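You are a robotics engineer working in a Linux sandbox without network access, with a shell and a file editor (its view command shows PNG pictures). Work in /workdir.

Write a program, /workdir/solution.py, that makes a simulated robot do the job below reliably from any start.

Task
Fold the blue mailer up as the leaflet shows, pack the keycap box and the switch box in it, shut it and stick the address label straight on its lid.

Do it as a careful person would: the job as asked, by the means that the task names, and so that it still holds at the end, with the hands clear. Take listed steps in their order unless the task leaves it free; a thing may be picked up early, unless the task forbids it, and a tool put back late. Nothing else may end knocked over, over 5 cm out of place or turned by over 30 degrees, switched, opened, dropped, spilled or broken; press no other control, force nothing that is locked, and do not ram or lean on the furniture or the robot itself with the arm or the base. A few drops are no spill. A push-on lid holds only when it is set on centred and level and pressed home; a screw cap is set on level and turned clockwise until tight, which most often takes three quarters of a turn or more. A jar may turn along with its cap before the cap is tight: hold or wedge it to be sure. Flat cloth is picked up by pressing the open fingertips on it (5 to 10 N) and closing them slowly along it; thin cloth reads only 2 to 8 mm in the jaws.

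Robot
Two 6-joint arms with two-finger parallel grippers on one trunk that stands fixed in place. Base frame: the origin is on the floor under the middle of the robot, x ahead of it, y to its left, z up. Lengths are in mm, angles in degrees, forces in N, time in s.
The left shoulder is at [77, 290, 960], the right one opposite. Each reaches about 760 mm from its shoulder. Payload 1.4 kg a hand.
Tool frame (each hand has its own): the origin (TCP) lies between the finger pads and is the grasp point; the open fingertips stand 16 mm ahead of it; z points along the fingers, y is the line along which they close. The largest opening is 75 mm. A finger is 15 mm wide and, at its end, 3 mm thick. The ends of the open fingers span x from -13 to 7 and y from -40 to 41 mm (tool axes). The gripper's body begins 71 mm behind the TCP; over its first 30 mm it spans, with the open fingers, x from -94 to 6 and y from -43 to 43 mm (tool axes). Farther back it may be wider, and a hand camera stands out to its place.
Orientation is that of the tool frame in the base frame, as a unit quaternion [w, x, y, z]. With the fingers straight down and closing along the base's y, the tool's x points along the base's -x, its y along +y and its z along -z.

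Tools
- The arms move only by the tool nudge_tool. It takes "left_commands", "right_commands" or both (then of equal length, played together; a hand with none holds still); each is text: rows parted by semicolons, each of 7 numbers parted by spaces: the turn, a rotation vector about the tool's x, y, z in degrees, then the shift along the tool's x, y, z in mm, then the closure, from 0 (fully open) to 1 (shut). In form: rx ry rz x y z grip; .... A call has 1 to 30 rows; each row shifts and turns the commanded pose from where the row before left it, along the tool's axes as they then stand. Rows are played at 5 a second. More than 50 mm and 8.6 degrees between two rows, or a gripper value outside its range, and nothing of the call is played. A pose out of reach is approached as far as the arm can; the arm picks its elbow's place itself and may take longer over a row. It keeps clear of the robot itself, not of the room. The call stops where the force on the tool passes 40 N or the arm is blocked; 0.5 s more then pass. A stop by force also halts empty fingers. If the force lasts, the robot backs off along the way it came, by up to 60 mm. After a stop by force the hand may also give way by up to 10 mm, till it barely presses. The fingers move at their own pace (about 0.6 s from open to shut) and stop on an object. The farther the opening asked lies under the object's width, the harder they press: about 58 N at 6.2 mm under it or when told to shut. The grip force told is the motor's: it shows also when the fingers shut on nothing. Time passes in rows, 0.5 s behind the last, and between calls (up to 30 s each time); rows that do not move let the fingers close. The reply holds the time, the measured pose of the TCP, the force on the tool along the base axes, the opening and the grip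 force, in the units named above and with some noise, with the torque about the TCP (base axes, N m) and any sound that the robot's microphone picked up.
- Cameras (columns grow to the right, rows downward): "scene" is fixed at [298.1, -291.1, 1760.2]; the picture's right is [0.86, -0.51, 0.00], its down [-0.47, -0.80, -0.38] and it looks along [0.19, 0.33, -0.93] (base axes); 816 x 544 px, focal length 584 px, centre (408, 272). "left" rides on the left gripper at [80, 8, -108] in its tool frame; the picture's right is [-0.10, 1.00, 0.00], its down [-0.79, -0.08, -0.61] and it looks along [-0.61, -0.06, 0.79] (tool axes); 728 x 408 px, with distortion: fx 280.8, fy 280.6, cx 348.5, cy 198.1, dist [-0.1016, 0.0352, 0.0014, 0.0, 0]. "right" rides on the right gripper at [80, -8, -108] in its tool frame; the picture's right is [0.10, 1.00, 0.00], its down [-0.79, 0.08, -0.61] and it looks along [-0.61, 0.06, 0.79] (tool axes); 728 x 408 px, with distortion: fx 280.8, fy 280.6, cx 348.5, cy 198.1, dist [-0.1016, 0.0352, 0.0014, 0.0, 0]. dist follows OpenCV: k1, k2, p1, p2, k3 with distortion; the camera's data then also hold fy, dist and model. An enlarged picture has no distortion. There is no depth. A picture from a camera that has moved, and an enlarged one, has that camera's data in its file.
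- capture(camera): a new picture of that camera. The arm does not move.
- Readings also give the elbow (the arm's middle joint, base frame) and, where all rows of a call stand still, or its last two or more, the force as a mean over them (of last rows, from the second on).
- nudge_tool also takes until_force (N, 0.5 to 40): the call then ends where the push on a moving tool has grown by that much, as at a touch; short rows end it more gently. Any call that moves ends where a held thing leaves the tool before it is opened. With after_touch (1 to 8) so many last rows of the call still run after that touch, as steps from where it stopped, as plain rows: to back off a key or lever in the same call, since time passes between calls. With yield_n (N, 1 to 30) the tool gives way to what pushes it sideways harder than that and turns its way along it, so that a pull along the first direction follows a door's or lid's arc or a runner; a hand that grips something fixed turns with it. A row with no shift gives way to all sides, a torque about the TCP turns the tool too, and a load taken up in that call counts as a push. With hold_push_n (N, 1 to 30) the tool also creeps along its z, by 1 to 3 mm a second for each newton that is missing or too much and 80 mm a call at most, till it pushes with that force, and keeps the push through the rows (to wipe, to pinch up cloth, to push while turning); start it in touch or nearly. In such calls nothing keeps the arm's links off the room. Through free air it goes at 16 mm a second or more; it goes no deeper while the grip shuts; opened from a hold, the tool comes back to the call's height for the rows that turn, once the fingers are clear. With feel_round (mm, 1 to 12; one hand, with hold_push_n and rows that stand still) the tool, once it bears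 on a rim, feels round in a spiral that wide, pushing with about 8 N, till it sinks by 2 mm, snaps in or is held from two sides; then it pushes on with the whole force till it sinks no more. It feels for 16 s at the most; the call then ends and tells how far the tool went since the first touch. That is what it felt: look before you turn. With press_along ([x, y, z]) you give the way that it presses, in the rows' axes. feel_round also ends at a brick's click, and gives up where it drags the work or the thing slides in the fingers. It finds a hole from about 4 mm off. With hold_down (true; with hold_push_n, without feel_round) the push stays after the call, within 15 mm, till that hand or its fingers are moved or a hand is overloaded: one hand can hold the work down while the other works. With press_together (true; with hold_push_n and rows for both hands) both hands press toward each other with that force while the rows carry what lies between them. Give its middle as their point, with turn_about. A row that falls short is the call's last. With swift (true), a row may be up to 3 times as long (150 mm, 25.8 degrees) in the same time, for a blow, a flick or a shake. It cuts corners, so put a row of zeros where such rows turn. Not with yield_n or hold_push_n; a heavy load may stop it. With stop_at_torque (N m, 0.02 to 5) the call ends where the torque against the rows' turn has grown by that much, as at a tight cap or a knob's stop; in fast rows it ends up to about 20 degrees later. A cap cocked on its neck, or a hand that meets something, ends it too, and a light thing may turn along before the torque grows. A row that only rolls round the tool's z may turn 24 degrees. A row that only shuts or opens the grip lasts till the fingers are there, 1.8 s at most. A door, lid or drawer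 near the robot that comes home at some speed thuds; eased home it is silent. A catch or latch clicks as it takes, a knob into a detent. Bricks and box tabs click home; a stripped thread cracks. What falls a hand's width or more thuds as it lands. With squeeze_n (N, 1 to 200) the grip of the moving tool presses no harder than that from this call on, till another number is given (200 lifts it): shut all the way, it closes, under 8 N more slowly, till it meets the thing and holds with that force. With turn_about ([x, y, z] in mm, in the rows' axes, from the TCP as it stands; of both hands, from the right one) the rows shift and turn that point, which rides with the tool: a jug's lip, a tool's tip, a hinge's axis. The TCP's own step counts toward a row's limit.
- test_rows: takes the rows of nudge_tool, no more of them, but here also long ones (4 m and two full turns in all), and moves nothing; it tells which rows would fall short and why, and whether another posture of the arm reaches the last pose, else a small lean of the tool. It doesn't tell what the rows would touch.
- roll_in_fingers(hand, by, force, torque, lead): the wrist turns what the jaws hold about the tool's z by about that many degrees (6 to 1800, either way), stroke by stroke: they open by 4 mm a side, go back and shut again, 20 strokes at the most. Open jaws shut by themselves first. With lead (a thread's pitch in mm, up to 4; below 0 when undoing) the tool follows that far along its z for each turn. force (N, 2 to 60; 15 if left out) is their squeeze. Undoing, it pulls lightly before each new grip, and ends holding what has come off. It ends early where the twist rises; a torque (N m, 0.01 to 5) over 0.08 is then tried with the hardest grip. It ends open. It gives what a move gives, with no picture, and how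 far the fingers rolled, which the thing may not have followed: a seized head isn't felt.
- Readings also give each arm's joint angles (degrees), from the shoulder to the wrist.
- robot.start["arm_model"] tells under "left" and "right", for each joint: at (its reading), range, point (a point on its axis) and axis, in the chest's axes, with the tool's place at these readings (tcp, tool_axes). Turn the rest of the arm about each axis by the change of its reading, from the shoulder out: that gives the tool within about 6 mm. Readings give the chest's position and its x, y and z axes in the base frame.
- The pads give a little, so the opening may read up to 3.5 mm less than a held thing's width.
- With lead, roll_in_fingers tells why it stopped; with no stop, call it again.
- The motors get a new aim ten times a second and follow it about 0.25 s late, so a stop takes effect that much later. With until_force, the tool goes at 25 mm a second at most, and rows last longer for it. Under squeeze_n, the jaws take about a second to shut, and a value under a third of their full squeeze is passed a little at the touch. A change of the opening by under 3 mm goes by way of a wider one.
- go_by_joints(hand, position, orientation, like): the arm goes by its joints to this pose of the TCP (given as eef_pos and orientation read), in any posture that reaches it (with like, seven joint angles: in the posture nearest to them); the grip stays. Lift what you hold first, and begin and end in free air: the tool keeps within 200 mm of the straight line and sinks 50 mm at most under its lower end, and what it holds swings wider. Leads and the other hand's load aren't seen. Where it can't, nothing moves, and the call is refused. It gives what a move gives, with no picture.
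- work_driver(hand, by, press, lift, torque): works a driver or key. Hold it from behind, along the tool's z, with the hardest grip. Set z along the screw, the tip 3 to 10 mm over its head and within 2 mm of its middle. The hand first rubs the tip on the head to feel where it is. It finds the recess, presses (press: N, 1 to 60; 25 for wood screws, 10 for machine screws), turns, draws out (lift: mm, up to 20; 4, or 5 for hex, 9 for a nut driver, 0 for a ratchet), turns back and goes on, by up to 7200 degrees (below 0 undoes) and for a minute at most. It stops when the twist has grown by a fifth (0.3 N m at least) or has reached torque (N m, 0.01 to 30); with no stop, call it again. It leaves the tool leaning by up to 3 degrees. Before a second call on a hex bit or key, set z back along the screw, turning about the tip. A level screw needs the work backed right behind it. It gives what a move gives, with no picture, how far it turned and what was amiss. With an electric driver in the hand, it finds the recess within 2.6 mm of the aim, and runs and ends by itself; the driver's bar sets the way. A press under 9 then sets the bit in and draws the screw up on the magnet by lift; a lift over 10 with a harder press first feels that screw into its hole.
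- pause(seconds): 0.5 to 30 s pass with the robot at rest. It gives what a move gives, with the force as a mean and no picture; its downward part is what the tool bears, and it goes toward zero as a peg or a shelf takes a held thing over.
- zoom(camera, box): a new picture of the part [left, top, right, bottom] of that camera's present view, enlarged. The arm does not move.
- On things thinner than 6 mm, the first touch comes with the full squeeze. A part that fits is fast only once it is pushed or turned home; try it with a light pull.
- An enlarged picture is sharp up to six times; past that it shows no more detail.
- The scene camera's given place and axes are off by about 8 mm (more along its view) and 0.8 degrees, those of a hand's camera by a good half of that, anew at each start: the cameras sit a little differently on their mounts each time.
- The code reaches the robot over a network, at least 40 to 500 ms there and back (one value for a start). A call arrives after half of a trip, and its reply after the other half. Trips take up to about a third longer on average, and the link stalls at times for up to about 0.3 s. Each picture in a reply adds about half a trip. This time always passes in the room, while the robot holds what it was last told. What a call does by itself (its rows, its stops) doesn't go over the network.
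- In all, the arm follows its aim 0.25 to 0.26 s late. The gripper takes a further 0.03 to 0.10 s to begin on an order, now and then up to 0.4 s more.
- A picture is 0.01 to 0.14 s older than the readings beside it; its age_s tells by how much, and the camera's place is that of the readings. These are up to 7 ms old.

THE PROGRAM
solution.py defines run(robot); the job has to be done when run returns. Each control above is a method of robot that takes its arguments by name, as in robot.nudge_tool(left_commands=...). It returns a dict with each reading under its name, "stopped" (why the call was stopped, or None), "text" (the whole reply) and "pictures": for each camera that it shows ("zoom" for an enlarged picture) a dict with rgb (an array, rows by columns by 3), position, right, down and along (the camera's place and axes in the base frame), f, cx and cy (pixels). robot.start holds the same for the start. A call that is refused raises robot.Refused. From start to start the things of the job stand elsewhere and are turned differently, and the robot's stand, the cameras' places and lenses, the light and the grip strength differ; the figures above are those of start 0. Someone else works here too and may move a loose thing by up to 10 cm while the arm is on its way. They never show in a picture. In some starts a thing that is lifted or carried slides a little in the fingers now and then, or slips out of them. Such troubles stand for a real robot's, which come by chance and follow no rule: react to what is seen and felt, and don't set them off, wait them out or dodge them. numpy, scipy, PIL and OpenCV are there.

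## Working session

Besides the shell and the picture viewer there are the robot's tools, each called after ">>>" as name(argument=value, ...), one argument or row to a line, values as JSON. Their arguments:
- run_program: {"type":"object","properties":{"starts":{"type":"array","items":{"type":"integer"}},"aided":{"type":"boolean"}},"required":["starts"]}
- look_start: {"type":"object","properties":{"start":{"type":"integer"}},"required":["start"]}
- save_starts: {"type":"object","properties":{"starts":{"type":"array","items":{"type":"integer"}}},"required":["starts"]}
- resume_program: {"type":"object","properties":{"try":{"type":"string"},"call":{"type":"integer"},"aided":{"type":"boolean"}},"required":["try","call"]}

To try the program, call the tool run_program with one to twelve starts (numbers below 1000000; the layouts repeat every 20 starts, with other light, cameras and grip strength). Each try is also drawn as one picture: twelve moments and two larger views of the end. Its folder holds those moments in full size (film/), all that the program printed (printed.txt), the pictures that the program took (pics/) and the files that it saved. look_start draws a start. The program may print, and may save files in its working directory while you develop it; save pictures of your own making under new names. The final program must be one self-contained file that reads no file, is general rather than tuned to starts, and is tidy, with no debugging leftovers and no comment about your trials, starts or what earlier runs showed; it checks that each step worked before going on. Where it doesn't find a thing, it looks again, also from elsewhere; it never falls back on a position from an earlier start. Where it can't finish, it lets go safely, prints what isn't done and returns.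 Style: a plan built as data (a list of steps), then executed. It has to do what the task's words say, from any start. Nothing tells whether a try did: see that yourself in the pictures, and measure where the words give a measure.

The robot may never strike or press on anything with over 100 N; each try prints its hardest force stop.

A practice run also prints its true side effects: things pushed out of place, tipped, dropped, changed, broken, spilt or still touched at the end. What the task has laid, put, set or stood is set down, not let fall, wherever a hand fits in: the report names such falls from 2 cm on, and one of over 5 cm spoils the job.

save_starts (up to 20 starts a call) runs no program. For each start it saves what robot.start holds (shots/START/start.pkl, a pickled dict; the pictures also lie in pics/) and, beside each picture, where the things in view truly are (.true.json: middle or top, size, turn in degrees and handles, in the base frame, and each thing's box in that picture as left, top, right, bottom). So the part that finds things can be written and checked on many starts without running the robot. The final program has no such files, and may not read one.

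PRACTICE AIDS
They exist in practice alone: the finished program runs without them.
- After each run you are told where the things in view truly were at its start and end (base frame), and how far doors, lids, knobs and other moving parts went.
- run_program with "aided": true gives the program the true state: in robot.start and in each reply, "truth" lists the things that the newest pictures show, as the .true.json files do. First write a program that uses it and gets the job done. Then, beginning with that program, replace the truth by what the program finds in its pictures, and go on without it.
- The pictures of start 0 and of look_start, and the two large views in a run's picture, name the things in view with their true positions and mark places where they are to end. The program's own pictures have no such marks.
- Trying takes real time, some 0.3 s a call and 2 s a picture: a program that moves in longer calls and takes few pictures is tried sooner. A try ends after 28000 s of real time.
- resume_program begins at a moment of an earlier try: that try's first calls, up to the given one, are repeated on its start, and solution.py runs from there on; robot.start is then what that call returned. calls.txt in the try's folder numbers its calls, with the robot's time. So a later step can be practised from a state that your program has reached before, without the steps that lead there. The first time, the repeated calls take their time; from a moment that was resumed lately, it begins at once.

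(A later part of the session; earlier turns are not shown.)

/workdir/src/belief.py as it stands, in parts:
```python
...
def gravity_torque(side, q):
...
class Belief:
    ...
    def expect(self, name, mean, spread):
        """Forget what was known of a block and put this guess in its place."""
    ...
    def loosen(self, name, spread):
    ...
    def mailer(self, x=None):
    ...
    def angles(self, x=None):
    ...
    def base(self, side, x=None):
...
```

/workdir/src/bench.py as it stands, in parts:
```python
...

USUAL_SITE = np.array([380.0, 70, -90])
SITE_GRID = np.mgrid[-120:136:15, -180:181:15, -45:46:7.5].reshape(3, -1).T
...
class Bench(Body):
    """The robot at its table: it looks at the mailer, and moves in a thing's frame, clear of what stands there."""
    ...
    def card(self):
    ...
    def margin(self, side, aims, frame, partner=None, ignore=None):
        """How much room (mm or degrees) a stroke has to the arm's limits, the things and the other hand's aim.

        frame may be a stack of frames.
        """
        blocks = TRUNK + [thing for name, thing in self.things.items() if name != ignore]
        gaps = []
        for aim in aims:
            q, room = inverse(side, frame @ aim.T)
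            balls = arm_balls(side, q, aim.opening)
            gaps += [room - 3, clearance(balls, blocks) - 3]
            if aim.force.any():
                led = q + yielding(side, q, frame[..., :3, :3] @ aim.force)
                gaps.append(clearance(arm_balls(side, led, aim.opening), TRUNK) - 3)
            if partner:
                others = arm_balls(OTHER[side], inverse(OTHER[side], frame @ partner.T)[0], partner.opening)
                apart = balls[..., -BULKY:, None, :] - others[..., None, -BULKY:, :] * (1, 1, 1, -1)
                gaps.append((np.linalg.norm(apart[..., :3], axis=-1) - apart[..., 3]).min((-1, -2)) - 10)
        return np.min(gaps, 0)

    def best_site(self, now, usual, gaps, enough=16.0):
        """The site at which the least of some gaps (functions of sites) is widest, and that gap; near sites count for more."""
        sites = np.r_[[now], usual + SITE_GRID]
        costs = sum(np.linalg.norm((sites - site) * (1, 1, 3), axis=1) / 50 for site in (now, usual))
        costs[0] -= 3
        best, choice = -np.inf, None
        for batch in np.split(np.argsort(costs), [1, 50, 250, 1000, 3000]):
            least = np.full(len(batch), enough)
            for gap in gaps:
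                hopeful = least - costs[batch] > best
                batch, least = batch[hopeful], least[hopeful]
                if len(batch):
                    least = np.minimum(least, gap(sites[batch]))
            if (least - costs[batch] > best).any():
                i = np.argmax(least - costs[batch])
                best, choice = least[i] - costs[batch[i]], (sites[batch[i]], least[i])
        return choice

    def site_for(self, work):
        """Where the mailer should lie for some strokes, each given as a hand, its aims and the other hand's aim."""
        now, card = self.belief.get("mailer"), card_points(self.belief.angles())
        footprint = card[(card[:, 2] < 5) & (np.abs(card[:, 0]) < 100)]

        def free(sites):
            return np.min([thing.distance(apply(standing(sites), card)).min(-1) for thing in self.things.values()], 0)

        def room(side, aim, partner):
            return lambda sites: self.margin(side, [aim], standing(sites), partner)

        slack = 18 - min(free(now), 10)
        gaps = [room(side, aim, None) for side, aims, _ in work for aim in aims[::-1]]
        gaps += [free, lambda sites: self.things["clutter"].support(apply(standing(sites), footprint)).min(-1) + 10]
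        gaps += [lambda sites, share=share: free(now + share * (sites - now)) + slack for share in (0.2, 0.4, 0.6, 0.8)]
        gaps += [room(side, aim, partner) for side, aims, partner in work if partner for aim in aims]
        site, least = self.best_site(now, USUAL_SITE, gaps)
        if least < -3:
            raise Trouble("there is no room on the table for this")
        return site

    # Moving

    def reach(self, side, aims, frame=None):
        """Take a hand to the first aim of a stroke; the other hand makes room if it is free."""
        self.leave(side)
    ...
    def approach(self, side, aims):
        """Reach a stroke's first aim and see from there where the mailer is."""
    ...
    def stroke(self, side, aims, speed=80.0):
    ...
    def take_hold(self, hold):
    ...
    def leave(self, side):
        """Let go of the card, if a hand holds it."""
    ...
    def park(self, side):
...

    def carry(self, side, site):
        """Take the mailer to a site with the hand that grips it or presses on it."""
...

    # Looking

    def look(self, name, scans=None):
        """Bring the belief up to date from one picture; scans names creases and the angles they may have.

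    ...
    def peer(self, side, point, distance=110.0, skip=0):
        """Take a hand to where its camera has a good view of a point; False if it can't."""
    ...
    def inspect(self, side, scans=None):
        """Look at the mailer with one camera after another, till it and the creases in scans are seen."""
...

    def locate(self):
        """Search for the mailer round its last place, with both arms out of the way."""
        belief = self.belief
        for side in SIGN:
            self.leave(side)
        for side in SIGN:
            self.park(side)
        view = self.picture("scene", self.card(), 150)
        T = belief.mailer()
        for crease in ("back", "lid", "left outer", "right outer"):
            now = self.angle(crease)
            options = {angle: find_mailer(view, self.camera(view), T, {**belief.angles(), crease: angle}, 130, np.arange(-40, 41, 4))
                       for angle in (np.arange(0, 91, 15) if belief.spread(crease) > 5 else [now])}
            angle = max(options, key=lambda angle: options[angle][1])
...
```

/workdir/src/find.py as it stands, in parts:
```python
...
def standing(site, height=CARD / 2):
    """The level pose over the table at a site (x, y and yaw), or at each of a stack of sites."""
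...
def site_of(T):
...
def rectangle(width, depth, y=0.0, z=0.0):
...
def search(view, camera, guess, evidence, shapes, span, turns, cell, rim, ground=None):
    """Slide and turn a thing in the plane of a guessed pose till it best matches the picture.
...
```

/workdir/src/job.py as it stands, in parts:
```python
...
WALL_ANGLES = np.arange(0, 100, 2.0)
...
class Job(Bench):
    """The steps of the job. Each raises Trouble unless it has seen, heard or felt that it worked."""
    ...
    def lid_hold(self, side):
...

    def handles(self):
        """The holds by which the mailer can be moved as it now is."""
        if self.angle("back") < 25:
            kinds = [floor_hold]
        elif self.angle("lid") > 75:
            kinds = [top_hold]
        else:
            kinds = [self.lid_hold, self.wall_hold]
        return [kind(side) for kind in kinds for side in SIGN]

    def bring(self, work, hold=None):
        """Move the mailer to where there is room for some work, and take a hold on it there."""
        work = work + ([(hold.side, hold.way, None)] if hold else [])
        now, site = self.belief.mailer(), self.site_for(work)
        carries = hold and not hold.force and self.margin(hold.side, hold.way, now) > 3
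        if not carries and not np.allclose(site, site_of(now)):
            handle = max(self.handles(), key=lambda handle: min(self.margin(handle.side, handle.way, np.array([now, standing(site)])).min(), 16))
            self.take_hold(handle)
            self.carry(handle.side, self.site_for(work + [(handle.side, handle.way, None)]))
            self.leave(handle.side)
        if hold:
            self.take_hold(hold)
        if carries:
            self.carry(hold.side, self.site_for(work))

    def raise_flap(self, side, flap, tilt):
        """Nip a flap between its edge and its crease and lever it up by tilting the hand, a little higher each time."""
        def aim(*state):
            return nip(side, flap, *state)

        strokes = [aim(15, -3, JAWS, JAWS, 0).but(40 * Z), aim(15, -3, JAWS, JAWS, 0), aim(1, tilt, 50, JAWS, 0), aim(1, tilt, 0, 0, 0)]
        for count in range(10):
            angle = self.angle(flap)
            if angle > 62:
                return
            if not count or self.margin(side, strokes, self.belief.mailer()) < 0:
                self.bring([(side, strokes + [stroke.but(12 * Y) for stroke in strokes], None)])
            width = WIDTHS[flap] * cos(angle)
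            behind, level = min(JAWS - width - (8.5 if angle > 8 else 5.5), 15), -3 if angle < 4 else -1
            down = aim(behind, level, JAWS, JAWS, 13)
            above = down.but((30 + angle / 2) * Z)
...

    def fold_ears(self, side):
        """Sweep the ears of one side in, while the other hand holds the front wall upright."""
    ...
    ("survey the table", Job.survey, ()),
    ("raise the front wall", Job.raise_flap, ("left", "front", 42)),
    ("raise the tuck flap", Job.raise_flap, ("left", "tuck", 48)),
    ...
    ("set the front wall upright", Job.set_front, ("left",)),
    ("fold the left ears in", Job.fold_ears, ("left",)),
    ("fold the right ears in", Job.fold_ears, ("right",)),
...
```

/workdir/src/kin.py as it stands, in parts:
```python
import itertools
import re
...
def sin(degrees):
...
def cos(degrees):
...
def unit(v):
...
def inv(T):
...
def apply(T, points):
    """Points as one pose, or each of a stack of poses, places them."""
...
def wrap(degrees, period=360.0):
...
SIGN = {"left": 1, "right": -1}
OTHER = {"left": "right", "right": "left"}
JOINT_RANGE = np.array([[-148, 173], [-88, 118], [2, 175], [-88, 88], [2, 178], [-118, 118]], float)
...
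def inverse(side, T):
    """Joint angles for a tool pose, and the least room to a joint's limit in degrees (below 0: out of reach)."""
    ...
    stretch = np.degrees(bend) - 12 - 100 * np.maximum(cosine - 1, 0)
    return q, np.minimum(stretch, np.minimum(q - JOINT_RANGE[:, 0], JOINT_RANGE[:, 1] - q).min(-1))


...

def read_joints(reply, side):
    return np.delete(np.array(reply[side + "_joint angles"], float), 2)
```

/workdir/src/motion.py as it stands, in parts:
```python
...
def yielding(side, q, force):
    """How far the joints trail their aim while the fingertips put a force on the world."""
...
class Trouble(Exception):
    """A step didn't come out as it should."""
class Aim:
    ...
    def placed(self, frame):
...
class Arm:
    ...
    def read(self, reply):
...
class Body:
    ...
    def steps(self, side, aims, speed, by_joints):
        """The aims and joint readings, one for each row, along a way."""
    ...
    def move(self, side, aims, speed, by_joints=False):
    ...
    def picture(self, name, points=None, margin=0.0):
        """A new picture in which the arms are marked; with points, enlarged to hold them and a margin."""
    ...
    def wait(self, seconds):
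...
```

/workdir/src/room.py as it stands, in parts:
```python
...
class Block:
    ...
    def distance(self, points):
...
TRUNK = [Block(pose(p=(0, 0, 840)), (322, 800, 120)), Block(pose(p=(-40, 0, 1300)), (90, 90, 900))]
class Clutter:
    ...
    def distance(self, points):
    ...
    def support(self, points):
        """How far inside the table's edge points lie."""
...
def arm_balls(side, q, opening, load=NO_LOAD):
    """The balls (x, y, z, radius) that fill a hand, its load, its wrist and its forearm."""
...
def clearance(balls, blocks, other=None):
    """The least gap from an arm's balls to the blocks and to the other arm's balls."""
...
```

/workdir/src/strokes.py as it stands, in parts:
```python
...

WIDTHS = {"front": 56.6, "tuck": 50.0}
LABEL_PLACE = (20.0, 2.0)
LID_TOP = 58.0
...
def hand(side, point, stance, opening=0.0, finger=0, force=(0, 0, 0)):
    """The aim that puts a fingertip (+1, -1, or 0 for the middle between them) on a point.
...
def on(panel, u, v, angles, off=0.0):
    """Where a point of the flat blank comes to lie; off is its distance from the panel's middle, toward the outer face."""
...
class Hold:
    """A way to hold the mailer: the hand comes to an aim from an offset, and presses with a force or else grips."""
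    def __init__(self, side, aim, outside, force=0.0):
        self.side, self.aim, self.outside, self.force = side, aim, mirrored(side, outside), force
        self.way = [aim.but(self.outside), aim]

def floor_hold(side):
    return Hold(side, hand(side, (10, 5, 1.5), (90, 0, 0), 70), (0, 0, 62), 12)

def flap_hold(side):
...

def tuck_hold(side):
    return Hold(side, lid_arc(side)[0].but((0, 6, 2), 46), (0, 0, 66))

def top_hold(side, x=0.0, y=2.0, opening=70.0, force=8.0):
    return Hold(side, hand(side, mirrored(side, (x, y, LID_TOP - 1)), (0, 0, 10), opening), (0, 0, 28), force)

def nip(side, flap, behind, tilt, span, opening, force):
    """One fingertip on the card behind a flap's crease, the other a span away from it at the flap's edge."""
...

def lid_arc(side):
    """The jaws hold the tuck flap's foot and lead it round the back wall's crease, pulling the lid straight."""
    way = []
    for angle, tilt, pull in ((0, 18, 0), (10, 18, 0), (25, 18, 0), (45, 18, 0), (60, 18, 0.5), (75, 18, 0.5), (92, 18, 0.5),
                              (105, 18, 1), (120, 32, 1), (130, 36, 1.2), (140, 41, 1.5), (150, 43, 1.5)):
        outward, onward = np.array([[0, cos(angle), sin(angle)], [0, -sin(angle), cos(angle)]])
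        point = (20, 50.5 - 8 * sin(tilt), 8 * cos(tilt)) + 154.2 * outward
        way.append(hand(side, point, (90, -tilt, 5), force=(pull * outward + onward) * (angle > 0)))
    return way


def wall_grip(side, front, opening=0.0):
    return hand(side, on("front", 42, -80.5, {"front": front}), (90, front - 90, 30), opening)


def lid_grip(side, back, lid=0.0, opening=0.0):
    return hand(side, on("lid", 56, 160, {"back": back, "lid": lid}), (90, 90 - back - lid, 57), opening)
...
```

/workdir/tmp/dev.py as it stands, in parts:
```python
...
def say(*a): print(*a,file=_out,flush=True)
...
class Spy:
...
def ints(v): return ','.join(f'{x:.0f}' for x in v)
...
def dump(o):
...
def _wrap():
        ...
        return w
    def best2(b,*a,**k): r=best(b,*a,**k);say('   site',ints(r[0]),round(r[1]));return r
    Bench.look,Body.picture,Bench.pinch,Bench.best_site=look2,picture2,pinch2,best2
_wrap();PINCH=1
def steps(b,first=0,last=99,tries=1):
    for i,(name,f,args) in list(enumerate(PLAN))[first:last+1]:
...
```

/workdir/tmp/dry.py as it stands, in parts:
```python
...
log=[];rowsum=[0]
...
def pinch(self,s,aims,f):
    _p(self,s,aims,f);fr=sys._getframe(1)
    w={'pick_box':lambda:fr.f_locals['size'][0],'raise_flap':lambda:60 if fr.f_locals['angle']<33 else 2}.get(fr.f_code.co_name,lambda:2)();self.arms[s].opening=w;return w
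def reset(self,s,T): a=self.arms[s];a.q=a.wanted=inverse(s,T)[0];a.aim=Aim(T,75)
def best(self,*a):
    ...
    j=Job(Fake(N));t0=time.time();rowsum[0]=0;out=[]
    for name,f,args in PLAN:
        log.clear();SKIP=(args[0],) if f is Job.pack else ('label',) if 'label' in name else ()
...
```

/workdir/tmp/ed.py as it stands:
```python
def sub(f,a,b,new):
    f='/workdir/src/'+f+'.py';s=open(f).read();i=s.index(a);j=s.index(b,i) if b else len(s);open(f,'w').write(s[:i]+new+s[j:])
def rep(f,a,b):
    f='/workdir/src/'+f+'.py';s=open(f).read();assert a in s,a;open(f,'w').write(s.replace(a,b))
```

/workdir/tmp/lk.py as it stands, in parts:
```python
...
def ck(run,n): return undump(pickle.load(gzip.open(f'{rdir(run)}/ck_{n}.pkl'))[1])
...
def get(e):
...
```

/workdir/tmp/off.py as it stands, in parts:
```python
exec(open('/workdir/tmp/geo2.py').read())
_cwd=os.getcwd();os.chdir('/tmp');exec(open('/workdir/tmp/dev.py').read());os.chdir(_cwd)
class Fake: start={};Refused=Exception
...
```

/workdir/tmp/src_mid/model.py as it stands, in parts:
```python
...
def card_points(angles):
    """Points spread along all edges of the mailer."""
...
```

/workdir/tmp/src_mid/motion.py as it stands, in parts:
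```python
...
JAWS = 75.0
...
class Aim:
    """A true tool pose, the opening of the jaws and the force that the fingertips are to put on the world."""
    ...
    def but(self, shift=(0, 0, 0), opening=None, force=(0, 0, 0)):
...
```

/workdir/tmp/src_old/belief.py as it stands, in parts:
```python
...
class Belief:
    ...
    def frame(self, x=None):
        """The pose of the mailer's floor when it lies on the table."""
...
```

```bash
cd /workdir && cp -r src src_v1 && cat > tmp/t.py <<'E'
exec(open('/workdir/tmp/ed.py').read())
sub('bench','        blocks = TRUNK + [thing','            if partner:\n                others','''        blocks = [thing for name, thing in self.things.items() if name != ignore]
        told = inv(self.belief.base(side)) @ frame
        bend = self.belief.bend(side, gravity_torque(side, (30, 30, 90, 50, 90, 0)))
        gaps = []
        for aim in aims:
            q, room = inverse(side, told @ aim.T)
            balls = arm_balls(side, q, aim.opening)
            led = q - bend + yielding(side, q, frame[..., :3, :3] @ aim.force)
            gaps += [room - 3, range_room(q - bend) - 3, clearance(balls, TRUNK + blocks) - 5,
                     clearance(arm_balls(side, led, aim.opening), TRUNK) - 15]
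''')
rep('kin','''np.minimum(stretch, np.minimum(q - JOINT_RANGE[:, 0], JOINT_RANGE[:, 1] - q).min(-1))
''','''np.minimum(stretch, range_room(q))


def range_room(q):
    return np.minimum(q - JOINT_RANGE[:, 0], JOINT_RANGE[:, 1] - q).min(-1)
''')
sub('kin','\n\ndef read_joints',None,'')
sub('strokes','def nip(','def lid_arc','''def edge_lift(side, flap, x, opening, tilts):
    """One pad pushes against a lying flap's edge and carries it up; the hand goes from one tilt to another."""
    crease, width, outward = {"front": (-50.5, 56.6, -1), "tuck": (204.7, 50.0, 1)}[flap]
    way = []
    for angle, gap, z, push, down in ((0, 11, 45, 0, 0), (0, 11, 6, 0, 0), (0, 10, -2, 0, 1.5), (0, 0, -2, 3.5, 1), (8, 0, -2, 3, 0),
                                      (20, 0, -2, 3, 0), (35, 0, -2, 2.5, 0), (50, 0, -3, 2, 0), (65, 0, -5, 2, 0)):
        point = (x, crease + outward * (width * cos(angle) + gap), width * sin(angle) + z)
        way.append(hand(side, point, (90, np.interp(angle, (0, 65), tilts), 3), opening, outward, (0, -outward * push, -down)))
    return way


def front_push(side):
    push = [hand(side, on("front", 22, -94, {"front": angle}, 1.5), (90, -8 - angle / 10, angle / 4 - 14), 24, -1,
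                 force * np.array([0, sin(angle), cos(angle)])) for angle, force in ((80, 2), (95, 2), (115, 2), (135, 2), (155, 4.5))]
    return edge_lift(side, "front", 22, 44, (-10, -12)) + push


def tuck_pinch(side, opening):
    return hand(side, (20, 207, 9), (90, -4, 5), opening, 1, (0, -1.5, 0))


def tuck_lift(side):
    return edge_lift(side, "tuck", 20, JAWS, (5, -6)) + [tuck_pinch(side, 40)]


''')
rep('strokes','WIDTHS = {"front": 56.6, "tuck": 50.0}\n','')
sub('bench','    def site_for','        now, card','''    def site_for(self, work, dragged=False):
        """The best site of the mailer for some strokes, and its score. Each is given as a hand, its aims and the other hand's aim.

        A mailer that is dragged under the fingertips hardly turns.
        """
''')
sub('bench','        site, least = self.best_site','    # Moving','''        return self.best_site(now, gaps, dragged)

''')
sub('bench','    def best_site','        best, choice','''    def best_site(self, now, gaps, dragged, enough=16.0):
        """The site at which the least of some gaps (functions of sites) is widest, that gap and a score; near sites count for more."""
        sites = np.r_[[now], USUAL_SITE + SITE_GRID + wrap(now - USUAL_SITE, 7.5) * Z]
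        costs = sum(np.linalg.norm((sites - site) * (1, 1, 3), axis=1) / 50 for site in (now, USUAL_SITE))
        costs += dragged * 0.7 * np.maximum(np.abs(sites - now)[:, 2] - 0.1 * np.linalg.norm((sites - now)[:, :2], axis=1), 0)
        costs[0] -= 3
''')
rep('bench','best, choice = least[i] - costs[batch[i]], (sites[batch[i]], least[i])\n        return choice','best, choice = least[i] - costs[batch[i]], (sites[batch[i]], least[i])\n        return Site(*choice, best)')
rep('bench','USUAL_SITE =','Site = collections.namedtuple("Site", "place room score")\nUSUAL_SITE =')
rep('kin','import itertools','import collections\nimport itertools')
sub('bench','    def carry','    # Looking','''    def carry(self, side, work):
        """Take the mailer to a site for some work, with the hand that grips it or presses on it."""
        arm = self.arms[side]
        for count in range(4):
            now, start = self.belief.get("mailer"), arm.aim
            if count and self.site_for(work, stay=True).room > 6:
                return
            site = self.site_for(work + [(side, [start.placed(inv(self.belief.mailer()))], None)], start.force.any())
            if site.room < -3:
                raise Trouble("there is no room on the table for this")
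            if np.allclose(site.place, now):
                return
            moves = [standing(now + share * (site.place - now)) @ inv(standing(now)) for share in (0, 0.5, 1)]
            pull = 0.55 * start.force[2] * unit((start.T - moves[-1] @ start.T)[:3, 3])
            self.move(side, [Aim(D @ start.T, start.opening, start.force + pull) for D in moves] + [start.placed(moves[-1])], 90)
            arm.frame = moves[-1] @ arm.frame
            doubt = (site.place - now) * (0.1, 0.1, 0.4) * start.force.any()
            self.belief.x[self.belief.index["mailer"]] = site.place - doubt
            self.belief.loosen("mailer", (8, 8, 4) + np.abs(doubt))
            if not self.look("scene") and not self.search_near(80):
                raise Trouble("the mailer didn't come along")

''')
rep('bench','def site_for(self, work, dragged=False)','def site_for(self, work, dragged=False, stay=False)')
rep('bench','        return self.best_site(now, gaps, dragged)','''        return Site(now, min(gap(now[None])[0] for gap in gaps), 0) if stay else self.best_site(now, gaps, dragged)''')
sub('bench','    def locate','        T = belief.mailer()','''    def locate(self):
        """Search for the mailer with both arms out of the way."""
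        for side in SIGN:
            self.leave(side)
        for side in SIGN:
            self.park(side)
        return self.search_near(130)

    def search_near(self, span):
        """Search the scene camera's picture for the mailer, round its last place."""
        belief = self.belief
        view = self.picture("scene", self.card(), span + 20)
''')
rep('bench','crease: angle}, 130, np','crease: angle}, span, np')
sub('job','    def handles','    def fold_ears','''    def handles(self):
        """The holds by which the mailer can be moved as it now is."""
        if self.angle("back") < 25:
            kinds = [floor_hold]
        elif self.angle("lid") > 75:
            kinds = [top_hold]
        else:
            kinds = [self.lid_hold] + [self.wall_hold] * int(self.angle("front") > 70)
        return [kind(side) for kind in kinds for side in SIGN]

    def better_side(self, work, dragged=False):
        """The hand for which some work, a function of the hand, has the better site."""
        return max(SIGN, key=lambda side: self.site_for(work(side), dragged).score)

    def bring(self, work, hold=None):
        """Move the mailer to where there is room for some work, and take a hold on it there."""
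        work = work + ([(hold.side, hold.way, None)] if hold else [])
        now, handles = self.belief.mailer(), self.handles()
        site = self.site_for(work, handles[0].force > 0)
        if site.room < -3:
            raise Trouble("there is no room on the table for this")
        carries = hold and any(np.allclose(hold.aim.T, handle.aim.T) for handle in handles) and self.margin(hold.side, hold.way, now) > 3
        if not carries and not np.allclose(site.place, site_of(now)):
            handle = max(handles, key=lambda handle: min(self.margin(handle.side, handle.way, np.array([now, standing(site.place)])).min(), 16))
            self.take_hold(handle)
            self.carry(handle.side, work + [(handle.side, handle.way, None)])
            self.leave(handle.side)
        if hold:
            self.take_hold(hold)
        if carries:
            self.carry(hold.side, work)

    def raise_back(self):
        """Pick up the tuck flap and lead the lid over to the front by it, till the back wall's crease has set."""
        def lifting(side):
            hold = floor_hold(OTHER[side])
            return [(side, tuck_lift(side)[::3], hold.aim), (hold.side, hold.way, None)]

        side = self.better_side(lifting, True)
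        other, lift, arc = OTHER[side], tuck_lift(side), lid_arc(side)
        self.bring(lifting(side), floor_hold(other))
        self.approach(side, lift)
        self.exits[side] = [(0, 0, 0), (0, 6, 66)]
        self.stroke(side, lift, 50)
        self.belief.expect("tuck", 90, 5)
        if not 1 < self.pinch(side, [tuck_pinch(side, opening) for opening in (28, 16, 6, 0, 0, 0)], 50) < 6:
            raise Trouble("the tuck flap didn't come up")
        self.stroke(side, arc[:1])
        self.belief.expect("tuck", 108, 4)
        hold = flap_hold(other)
        self.leave(other)
        self.park(other)
        self.carry(side, [(side, arc[1::2], hold.aim), (other, hold.way, None)])
        self.take_hold(hold)
        self.stroke(side, arc, 100)
        self.wait(9)
        self.exits[side] = [(0, 0, 0), (0, -22, 55)]
        self.stroke(side, [aim.but() for aim in arc[9:5:-1]], 150)
        self.leave(side)
        for crease, angle, spread in (("back", 80, 5), ("lid", 1, 3), ("tuck", 22, 8)):
            self.belief.expect(crease, angle, spread)
        self.leave(other)
        self.peer(side, apply(self.belief.mailer(), (0, 0, 70)))
        self.inspect(side, {"back": WALL_ANGLES})
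        if self.angle("back") < 74:
            raise Trouble("the back wall leans out")

    def raise_front(self):
        """Lift the front wall by its edge and push it in as far as it goes, so that it springs back to upright."""
        def pushing(side):
            hold = flap_hold(OTHER[side])
            return [(side, front_push(side)[1::3], hold.aim), (hold.side, hold.way, None)]

        side = self.better_side(pushing)
        way = front_push(side)
        self.bring(pushing(side), flap_hold(OTHER[side]))
        self.approach(side, way)
        self.stroke(side, way, 50)
        self.wait(6)
        self.pinch(side, [way[-5].but(-4 * Y)], 50)
        self.stroke(side, [way[-5].but((0, -20, 45))], 150)
        self.leave(OTHER[side])
        self.belief.expect("front", 82, 4)
        self.inspect(side, {"front": WALL_ANGLES})
        if self.angle("front") < 79:
            raise Trouble("the front wall leans out")

''')
sub('job','    ("raise the front wall"','    ("fold the left ears','''    ("raise the back wall", Job.raise_back, ()),
    ("raise the front wall", Job.raise_front, ()),
''')
rep('strokes','self.way = [aim.but(self.outside), aim]','self.way = [aim.but(self.outside), aim.but(force=-force * Z)]')
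E
python3 tmp/t.py; sed -i "s/,'raise_flap':lambda:60 if fr.f_locals\['angle'\]<33 else 2//" tmp/dry.py
cat > tmp/mklay.py <<'E'
exec(open('/workdir/tmp/lk.py').read());os.makedirs('/workdir/tmp/lay',exist_ok=True)
for d in glob.glob(f'/workdir/runs/{sys.argv[1]}_start*/ck_4.pkl'):
    n=int(re.search(r'start(\d+)',d).group(1));b=ck(f'{sys.argv[1]}_{n}',4)
    pickle.dump({'site':b.belief.get('mailer'),**{k:v.__dict__ for k,v in b.things.items()}},open(f'/workdir/tmp/lay/{n%20}.pkl','wb'));print(n,*[k[0] for k in b.things],end='; ')
E
python3 tmp/mklay.py 076; nproc; cat > dry <<'E'
#!/bin/bash
cd /workdir; for s in "$@"; do echo $s; done | OMP_NUM_THREADS=1 OPENBLAS_NUM_THREADS=1 xargs -P 4 -I{} sh -c 'python3 tmp/dry.py {} > tmp/dry_{}.txt 2>&1'; for s in "$@"; do cat tmp/dry_$s.txt; done | cut -c1-${W:-220}
E
chmod +x dry; sed -i 's/    for name,f,args in PLAN:/    for name,f,args in PLAN[:int(os.environ.get("TO",99))]:/' tmp/dry.py; V=1 TO=5 ./dry 1 3 4 5 6 7 8 9 | grep -v ': $'
```

```text
3 k s f l c; 9 k f l c; 8 k s f l c; 5 k s f l c; 6 k s f l c; 1 k s f l c; 7 k s f l c; 4 k s f l c; 2
1 cpu 8 robot s 116 
   raise the back wall: [275, 115, -90]:13 [305, -5, -112]:-1 !l115[15, 216, 40, 1] !l119[48, 204, 95, -6] !r122[18, 61, 133, -46] !r149[10, 31, 95, -36] [395, 160, -93]:-0
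   raise the front wall: [380, 190, -85]:16 [440, 115, -70]:16
3 cpu 7 robot s 130 
   raise the back wall: [335, 70, -57]:9 [275, -95, -87]:-18 [335, 55, -52]:9 !r122[27, 91, 110, -16] !r149[10, 105, 108, 1] [395, 85, -78]:6
   raise the front wall: [380, 85, -85]:16 [395, 70, -85]:16 !r110[9, 176, 2, 392]
4 cpu 8 robot s 122 
   raise the back wall: [335, 10, -51]:4 [290, -65, -96]:-15 [335, 10, -54]:8 !r122[34, 89, 111, -12] [395, 55, -84]:5
   raise the front wall: [380, 55, -84]:16 [380, -5, -92]:16 [365, 70, -84]:16
5 cpu 6 robot s 65 
   raise the back wall: [410, 70, -45]:-24 [350, -95, -90]:-58 TROUBLE there is no room on the table for this @[112, 92]
   raise the front wall: [425, -20, -82]:16 [440, -35, -67]:16
6 cpu 8 robot s 117 
   raise the back wall: [320, 115, -69]:-1 [320, -95, -99]:-26 [318, 115, -69]:-2 !l119[53, 234, 74, -2] !r122[11, 85, 144, -33] !r149[10, 80, 160, -21] [395, 130, -91]:5
   raise the front wall: [410, 145, -99]:16 [380, 130, -91]:16
7 cpu 10 robot s 129 
   raise the back wall: [275, 130, -86]:-2 [260, -20, -94]:-18 [275, 115, -82]:0 [275, 130, -85]:0 [275, 129, -85]:-0 !l119[56, 203, 70, -4] !r122[14, 55, 140, -40] !r149[10, 51, 106, -30] [395, 190, -70]:0
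   raise the front wall: [395, 205, -70]:16 [425, 175, -70]:16 !l110[16, 164, -35, 112] !l134[16, 199, -35, 180] !l136[31, 206, -3, 182] [350, 100, -92]:4
8 cpu 7 robot s 119 
   raise the back wall: [275, 85, -90]:2 [320, 115, -135]:16 [320, 100, -132]:12 !l122[27, 68, 147, -11] [410, 25, -124]:2 !r130[-3, 202, 128, 89]
   raise the front wall: [395, 130, -94]:13 [380, 25, -117]:16 [380, 25, -132]:16
9 cpu 6 robot s 108 
   raise the back wall: [275, 70, -85]:5 [275, -95, -85]:-2 [279, 63, -82]:3 !l119[51, 209, 43, -2] !r122[28, 56, 120, -36] !r149[10, 60, 93, -27] [380, 70, -82]:-2
   raise the front wall: [380, 70, -82]:16 [425, 25, -75]:16
```

```bash
cd /workdir && cat > tmp/t.py <<'E'
exec(open('/workdir/tmp/ed.py').read())
rep('bench','''        footprint = card[(card[:, 2] < 5) & (np.abs(card[:, 0]) < 100)]
''','')
rep('bench','apply(standing(sites), footprint)).min(-1) + 10]','apply(standing(sites), rectangle(160, 100))).min(-1) + 10]')
rep('strokes','hand(side, (10, 5, 1.5), (90, 0, 0), 70), (0, 0, 62), 12)','hand(side, (35, 5, 1.5), (90, 0, 30), 70), (25, 0, 55), 12)')
rep('strokes','edge_lift(side, "tuck", 20,','edge_lift(side, "tuck", 10,');rep('strokes','(20, 207, 9)','(10, 207, 9)');rep('strokes','point = (20, 50.5 - 8','point = (10, 50.5 - 8')
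s=open('/workdir/tmp/dry.py').read()
s=s.replace("_p,_b=",'''def sf(self,work,*a,**k):
    r=_sf(self,work,*a,**k)
    if r.room<9 and not k:
        fr=standing(r.place);o=[]
        for wi,(s,aims,p) in enumerate(work):
            for i,a in enumerate(aims):
                q,rm=inverse(s,fr@a.T);b=arm_balls(s,q,a.opening)
                g={f'j{np.minimum(q-JOINT_RANGE[:,0],JOINT_RANGE[:,1]-q).argmin()+1 if rm==range_room(q) else "far"}':rm-3,'trunk':clearance(arm_balls(s,q+yielding(s,q,fr[:3,:3]@a.force),a.opening),TRUNK)-15,**{n[:4]:clearance(b,[t])-5 for n,t in self.things.items()}}
                m=self.margin(s,[a],fr,p)
                if m<min(g.values())-.5: g['arm']=m
                o+=[(v,f'{wi}.{i}{n}') for n,v in g.items()]
        o+=[(t.distance(apply(fr,card_points(self.belief.angles()))).min(),'card-'+n[:4]) for n,t in self.things.items()]+[(self.things['clutter'].support(apply(fr,rectangle(160,100))).min()+10,'edge')]
        log[-1]+=':'+','.join(n for v,n in sorted(o)[:4] if v<r.room+7)
    return r
_sf=Bench.site_for;Bench.site_for=sf
_p,_b=''')
open('/workdir/tmp/dry.py','w').write(s)
E
python3 tmp/t.py; V=1 TO=4 ./dry 1 3 4 5 6 7 8 9 | grep -v ': $' | grep -v cpu
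```

```text
   raise the back wall: [275, 175, -97]:16 [260, 10, -105]:0:card-feed,card-swit,0.0jfar [395, 160, -90]:0:card-keyc,1.1feed,0.5trunk,2.0clut
   raise the back wall: [305, 85, -57]:16 [275, -95, -87]:0:card-feed,0.0jfar [395, 70, -97]:4:0.5trunk,2.0clut,1.1trunk,0.0clut
   raise the back wall: [305, 10, -59]:16 [260, -110, -74]:-3:1.1trunk,edge,card-swit [395, 70, -81]:10
   raise the back wall: [380, 55, -45]:-6:edge,0.1keyc,0.0clut,card-keyc [320, -110, -90]:-34:0.0jfar TROUBLE there is no room on the table for this @[112, 92]
   raise the back wall: [304, 115, -69]:16 [260, -110, -69]:-14:edge,0.1feed,1.1trunk !l119[54, 228, 88, 6] !r122[53, 93, 73, 3] [395, 130, -91]:5:0.5trunk,card-swit,card-keyc
   raise the back wall: [260, 160, -86]:15 [260, 85, -116]:0:card-feed,0.0jfar,0.3feed,0.1feed [275, 205, -82]:14 !l119[47, 201, 72, -2] !r122[54, 53, 114, -8] [395, 175, -55]:1:0.5trunk,card-keyc,1.1labe
   raise the back wall: [275, 175, -105]:14 [260, 70, -120]:16 !l109[5, 134, 50, 542] [395, -5, -108]:0:card-feed,0.0jfar,2.0jfar,2.0clut
   raise the back wall: [260, 55, -78]:16 [260, -80, -85]:6:1.1trunk,0.0j4,card-feed !r122[54, 47, 81, 3] [380, 85, -85]:-4:card-keyc,0.5trunk,2.0clut TROUBLE there is no room on the table for this @[124]
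```

```bash
cd /workdir && cat > tmp/t.py <<'E'
exec(open('/workdir/tmp/ed.py').read())
rep('bench','rectangle(160, 100))).min(-1) + 10]','rectangle(160, 100))).min(-1) + 20]')
rep('strokes','hand(side, (35, 5, 1.5), (90, 0, 30), 70), (25, 0, 55), 12)','hand(side, (10, 5, 1.5), (90, 0, 0), 70), (0, 0, 62), 12)')
rep('strokes','edge_lift(side, "tuck", 10,','edge_lift(side, "tuck", -15,');rep('strokes','(10, 207, 9)','(-15, 207, 9)')
rep('strokes','''(0, 0, -2, 3.5, 1), (8, 0, -2, 3, 0),
                                      (20, 0, -2, 3, 0), (35, 0, -2, 2.5, 0)''','''(0, 0, -2, 2.8, 1), (8, 0, -2, 2.3, 0),
                                      (20, 0, -2, 2.3, 0), (35, 0, -2, 2, 0)''')
rep('strokes','"front", 22,','"front", -22,')
sub('strokes','def lid_arc','def wall_grip','''def lid_arc(side):
    """The jaws hold the tuck flap's foot and lead it round the back wall's crease, pulling the lid straight."""
    way = []
    for angle, pull in ((0, 0), (10, 0), (25, 0), (45, 0), (60, 0.5), (75, 0.5), (92, 0.5), (108, 1)):
        outward, onward = np.array([[0, cos(angle), sin(angle)], [0, -sin(angle), cos(angle)]])
        way.append(hand(side, (-15, 48, 7.6) + 154.2 * outward, (90, -18, 10), force=(pull * outward + onward) * (angle > 0)))
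    return way


def back_push(side):
    """The jaws hold the lid and lean it forward, till the back wall's crease goes no further."""
    return [lid_grip(side, angle).but(force=force * np.array([0, -sin(angle), cos(angle)]))
            for angle, force in ((90, 1.5), (105, 2), (120, 2.5), (135, 3), (143, 4))]


''')
sub('strokes','def tuck_hold','def top_hold','')
sub('job','    def raise_back','    def raise_front','''    def lift_lid(self):
        """Pick up the tuck flap and lead the lid up by it, so that it stays standing."""
        def lifting(side):
            hold = flap_hold(OTHER[side])
            return [(side, tuck_lift(side)[::3] + lid_arc(side)[3::2], hold.aim), (hold.side, hold.way, None)]

        side = self.better_side(lifting, True)
        lift, arc = tuck_lift(side), lid_arc(side)
        self.bring(lifting(side), flap_hold(OTHER[side]))
        self.approach(side, lift)
        self.exits[side] = [(0, 0, 0), (0, -12, 62)]
        self.stroke(side, lift, 50)
        self.belief.expect("tuck", 30, 15)
        if not 1 < self.pinch(side, [tuck_pinch(side, opening) for opening in (28, 16, 6, 0, 0, 0)], 50) < 6:
            raise Trouble("the tuck flap didn't come up")
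        self.stroke(side, arc, 100)
        self.wait(4)
        self.stroke(side, [aim.but() for aim in arc[6:3:-1]], 150)
        self.leave(side)
        for crease, angle, spread in (("back", 60, 6), ("lid", 1, 4), ("tuck", 30, 10)):
            self.belief.expect(crease, angle, spread)
        self.leave(OTHER[side])
        self.peer(side, apply(self.belief.mailer(), (0, 40, 50)))
        self.inspect(side, {"back": WALL_ANGLES})
        if self.angle("back") < 45:
            raise Trouble("the lid fell back")

    def raise_back(self):
        """Lean the lid forward as far as it goes, so that the back wall springs back to upright."""
        def leaning(side):
            hold = flap_hold(OTHER[side])
            return [(side, back_push(side)[::2], hold.aim), (hold.side, hold.way, None)]

        side = self.better_side(leaning)
        self.bring(leaning(side), self.lid_hold(side))
        self.take_hold(flap_hold(OTHER[side]))
        self.stroke(side, back_push(side))
        self.wait(8)
        self.stroke(side, [lid_grip(side, angle) for angle in (120, 100, 82)], 150)
        self.belief.expect("back", 82, 4)
        self.belief.expect("lid", 0, 4)
        self.leave(side)
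        self.leave(OTHER[side])
        self.inspect(side, {"back": WALL_ANGLES})
        if self.angle("back") < 76:
            raise Trouble("the back wall leans out")

''')
rep('job','    ("raise the back wall"','    ("lift the lid", Job.lift_lid, ()),\n    ("raise the back wall"')
s=open('/workdir/tmp/dev.py').read()
s=s.replace("""    def best2(b,*a,**k): r=best(b,*a,**k);say('   site',ints(r[0]),round(r[1]));return r""","""    def best2(b,*a,**k):
        r=best(b,*a,**k)
        if sys._getframe(2).f_code.co_name=='carry' or r[1]<-3 and sys._getframe(2).f_code.co_name=='bring': say('   site',ints(r[0]),round(r[1]))
        return r""")
open('/workdir/tmp/dev.py','w').write(s)
E
python3 tmp/t.py; V=1 TO=6 ./dry 1 3 4 5 6 7 8 9 | grep -v ': $' | grep -v cpu
```

```text
   lift the lid: [290, 130, -67]:-1:1.1feed,0.0clut [290, -35, -112]:0:card-feed,card-swit,0.0jfar,0.3feed [275, -5, -114]:0:card-feed,card-swit,0.3feed,1.1trunk [260, 55, -118]:0:card-feed,4.0trunk,0.0jfar [260, 40, -11
   raise the back wall: [515, -5, -63]:6:card-clut,0.2trunk,0.2j4 [395, 175, -78]:9 [470, 145, -108]:-1:0.2trunk,card-keyc,1.1keyc,0.1feed !r102[18, 85, -4, 170]
   raise the front wall: [410, 160, -70]:16 [440, 100, -70]:16 [350, 55, -123]:8:4.0labe,3.1labe,card-swit,0.2arm
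   lift the lid: [290, 100, -57]:16 [260, -5, -117]:0:edge,card-feed,card-swit,1.1trunk
   raise the back wall: [455, 115, -90]:16 [425, 100, -82]:16 [485, 115, -120]:-6:0.2trunk,card-keyc TROUBLE there is no room on the table for this @[138, 92]
   raise the front wall: [380, 70, -90]:16 [380, 55, -90]:16 [350, 70, -45]:10 !l161[39, 39, 28, 5] !l164[34, 60, 107, 4] !r165[51, 195, 27, 4]
   lift the lid: [290, 10, -59]:14 [275, 25, -119]:7:edge,card-feed,0.0jfar
   raise the back wall: [425, 10, -104]:7:card-keyc,card-feed [410, 70, -74]:4:1.1trunk,0.1feed [485, 85, -66]:-20:2.0clut,0.2trunk,1.1feed TROUBLE there is no room on the table for this @[138, 92]
   raise the front wall: [350, 55, -81]:16 [395, -5, -89]:16 [350, 10, -81]:15
   lift the lid: [365, 70, -45]:-11:edge,0.1keyc [305, -110, -82]:-46:edge,1.1trunk,1.0trunk TROUBLE there is no room on the table for this @[112, 92]
   raise the back wall: [440, 10, -97]:16 [425, -35, -75]:16 [440, 235, -120]:-38:0.2trunk,2.1jfar TROUBLE there is no room on the table for this @[138, 92]
   raise the front wall: [395, 10, -82]:16 [425, -35, -75]:16 [365, 25, -82]:16
   lift the lid: [304, 115, -69]:11 [275, -110, -114]:-5:0.1feed,1.1trunk,edge,card-swit
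   raise the back wall: [425, 145, -91]:8:card-swit,0.2trunk,0.2j6,0.1j6 [425, 190, -84]:16 [485, 115, -114]:-2:card-feed,2.1labe,card-keyc,card-swit TROUBLE the right hand can't get there @[138, 96]
   raise the front wall: [350, 145, -76]:16 [350, 40, -129]:16 [350, 160, -61]:9 !l98[12, 140, -2, 616]
   lift the lid: [290, 190, -64]:12 [260, 85, -124]:-4:0.1feed,0.0feed,0.2feed,card-feed [290, 190, -61]:16
   raise the back wall: [395, 175, -89]:-2:0.2j6,1.1feed,1.1labe,0.2trunk [395, 205, -74]:2:1.1trunk [470, 190, -119]:-14:0.2trunk,2.1clut TROUBLE there is no room on the table for this @[138, 92]
   raise the front wall: [350, 190, -67]:16 [365, 115, -89]:7:0.2arm,1.1trunk,card-feed,0.1arm !l109[1, 62, 3, 555] !l133[5, 121, -35, 629] !l135[22, 125, -35, 633] [335, 175, -44]:4:0.2arm,3.1clut,4.0clut,0.0trunk !l97[
   lift the lid: [380, 235, -135]:-29:1.0trunk,1.1trunk,0.0jfar [260, 85, -127]:12 [290, 70, -127]:1:0.0jfar,card-feed [291, 70, -127]:0:0.0jfar,card-feed !r109[3, 200, 31, 134] !r115[3, 197, 28, 90]
   raise the back wall: [440, 130, -90]:10 [425, 115, -75]:16 [470, 160, -112]:-7:card-keyc,0.2trunk,1.1keyc,1.0clut TROUBLE there is no room on the table for this @[138, 92]
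   raise the front wall: [380, 130, -90]:16 [395, 115, -82]:16 [395, 130, -97]:9:1.1trunk,2.1trunk,1.1feed,2.1feed !r97[28, 68, -3, 351]
   lift the lid: [260, 40, -55]:13 [260, 10, -123]:16 [275, 40, -64]:7:0.1keyc,1.1trunk,2.1trunk !l115[20, 220, 4, 93]
   raise the back wall: [395, 40, -102]:-4:1.1trunk,1.1feed,0.1clut [410, 55, -79]:7:1.0clut,1.1clut,0.2trunk,0.2feed [500, 25, -124]:-4:0.2trunk,card-clut,2.1feed,1.1clut TROUBLE there is no room on the table for this @
   raise the front wall: [350, 70, -79]:16 [410, 25, -79]:16 !l133[26, 71, -14, 556] !l135[29, 98, -14, 556] [350, 55, -42]:6:3.1clut,4.0clut,1.1feed,2.1feed !l97[28, 86, -11, 558] !l164[30, 61, 119, 0] !r165[48, 205, 11
```

```bash
cd /workdir && cat > tmp/t.py <<'E'
exec(open('/workdir/tmp/ed.py').read())
sub('strokes','def lid_arc','def wall_grip','''def lid_arc(side):
    """The jaws hold the tuck flap's foot and lead it round the back wall's crease, pulling the lid straight."""
    way = []
    for angle, tilt, pull in ((0, 18, 0), (10, 18, 0), (25, 18, 0), (45, 18, 0), (60, 18, 0.5), (75, 18, 0.5), (92, 18, 0.5),
                              (105, 18, 1), (120, 28, 1), (130, 33, 1.2), (140, 37, 1.5), (150, 40, 1.5)):
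        outward, onward = np.array([[0, cos(angle), sin(angle)], [0, -sin(angle), cos(angle)]])
        point = (-15, 50.5 - 8 * sin(tilt), 8 * cos(tilt)) + 154.2 * outward
        way.append(hand(side, point, (90, -tilt, 8), force=(pull * outward + onward) * (angle > 0)))
    return way


''')
rep('strokes','def top_hold','''def tuck_hold(side, angles):
    tilt = np.clip(90 - angles["back"] - angles["lid"] - angles["tuck"], -35, 0)
    return Hold(side, hand(side, on("tuck", -15, 213, angles), (90, tilt, 8), 60), 62 * np.array([0, sin(tilt), cos(tilt)]))


def top_hold''')
sub('job','        self.stroke(side, arc, 100)\n        self.wait(4)','    def raise_front','''        self.stroke(side, arc, 100)
        self.wait(2)
        self.stroke(side, [aim.but() for aim in arc[6:3:-1]], 150)
        for crease, angle, spread in (("back", 58, 5), ("lid", 3, 4), ("tuck", 47, 5)):
            self.belief.expect(crease, angle, spread)

    def raise_back(self):
        """Lead the lid over to the front as far as it goes, so that the back wall springs back to upright."""
        def leading(side):
            hold = flap_hold(OTHER[side])
            return [(side, lid_arc(side)[5::2], hold.aim), (hold.side, hold.way, None)]

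        side = next((side for side, arm in self.arms.items() if self.exits[side] and not arm.aim.force.any()), None)
        if not side:
            side = self.better_side(leading)
            self.take_hold(tuck_hold(side, self.belief.angles()))
        other, arc = OTHER[side], lid_arc(side)
        if self.site_for(leading(side), stay=True).room < 5:
            self.park(other)
            self.carry(side, leading(side))
        if not self.exits[other]:
            self.take_hold(flap_hold(other))
        self.stroke(side, arc[6:], 100)
        self.wait(9)
        self.exits[side] = [(0, 0, 0), (0, -22, 55)]
        self.stroke(side, [aim.but() for aim in arc[9:5:-1]], 150)
        self.leave(side)
        for crease, angle, spread in (("back", 80, 5), ("lid", 1, 3), ("tuck", 22, 8)):
            self.belief.expect(crease, angle, spread)
        self.leave(other)
        self.peer(side, apply(self.belief.mailer(), (0, 0, 70)))
        self.inspect(side, {"back": WALL_ANGLES})
        if self.angle("back") < 74:
            raise Trouble("the back wall leans out")

''')
rep('job','lid_arc(side)[3::2], hold.aim','lid_arc(side)[3:8:2], hold.aim')
rep('job','lift, arc = tuck_lift(side), lid_arc(side)\n','lift, arc = tuck_lift(side), lid_arc(side)[:8]\n')
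E
python3 tmp/t.py; V=1 TO=6 ./dry 1 3 4 5 6 7 8 9 | grep -v ': $' | grep -v cpu
```

```text
   lift the lid: [290, 130, -67]:-1:1.1feed,0.0clut [290, -35, -112]:0:card-feed,card-swit,0.0jfar,0.3feed [275, -5, -114]:0:card-feed,card-swit,0.3feed,1.1trunk [260, 55, -118]:0:card-feed,4.0trunk,0.0jfar [260, 40, -11
   raise the back wall: [380, 25, -93]:-1:2.0jfar,card-feed,0.3trunk !r138[2, 167, 97, 220]
   raise the front wall: [410, 160, -70]:16 [440, 100, -70]:16 [455, 85, -63]:16
   lift the lid: [290, 100, -57]:16 [260, -5, -117]:0:edge,card-feed,card-swit,1.1trunk
   raise the back wall: [395, 100, -82]:16
   raise the front wall: [395, 100, -82]:16 [395, 100, -82]:15
   lift the lid: [290, 10, -59]:14 [275, 25, -119]:7:edge,card-feed,0.0jfar
   raise the back wall: [395, 100, -66]:16
   raise the front wall: [380, 85, -81]:16 [395, -5, -89]:16 [365, 55, -81]:16
   lift the lid: [365, 70, -45]:-11:edge,0.1keyc [305, -110, -82]:-46:edge,1.1trunk,1.0trunk TROUBLE there is no room on the table for this @[112, 92]
   raise the back wall: [395, 10, -82]:16 [425, -35, -75]:16 TROUBLE the left hand can't get there @[134]
   raise the front wall: [395, 10, -82]:16 [425, -35, -75]:16 [365, 25, -82]:16
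   lift the lid: [304, 115, -69]:11 [275, -110, -114]:-5:0.1feed,1.1trunk,edge,card-swit
   raise the back wall: [395, 160, -84]:16
   raise the front wall: [395, 160, -84]:16 [350, 40, -129]:16
   lift the lid: [290, 190, -64]:12 [260, 85, -124]:-4:0.1feed,0.0feed,0.2feed,card-feed [290, 190, -61]:16
   raise the back wall: [395, 205, -74]:16
   raise the front wall: [395, 205, -74]:16 [425, 160, -67]:8:1.1trunk,0.2jfar,card-feed
   lift the lid: [380, 235, -135]:-29:1.0trunk,1.1trunk,0.0jfar [275, 70, -127]:9 [290, 70, -127]:1:0.0jfar,card-feed [291, 70, -127]:0:0.0jfar,card-feed !r109[3, 200, 31, 134] !r115[3, 197, 28, 90]
   raise the back wall: [395, 25, -127]:4:card-feed,2.0jfar,0.0jfar,0.3j4 !r141[12, 37, 88, -1] !r144[13, 62, 131, -1] !r145[-12, 199, 120, 60] !r109[1, 88, 147, 57]
   raise the front wall: [350, 130, -67]:14 [350, 40, -127]:15
   lift the lid: [260, 40, -55]:13 [260, 10, -123]:16 [275, 40, -64]:7:0.1keyc,1.1trunk,2.1trunk !l115[20, 220, 4, 93]
   raise the back wall: [395, 70, -79]:16
   raise the front wall: [395, 70, -79]:16 [410, 25, -79]:16
```

```bash
cd /workdir && cat > tmp/t.py <<'E'
exec(open('/workdir/tmp/ed.py').read())
rep('bench','''            return np.min([thing.distance(apply(standing(sites), card)).min(-1) for thing in self.things.values()], 0)
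''','''            gap = np.min([thing.distance(apply(standing(sites, 8), card)).min(-1) for thing in self.things.values()], 0)
            return np.minimum(gap, 4 * gap)
''')
E
python3 tmp/t.py; cat > tmp/r.py <<'E'

def run(robot):
    b=Job(Spy(robot));steps(b,0,6)
E
./mk tmp/r.py
```

```text
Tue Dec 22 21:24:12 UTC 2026
```

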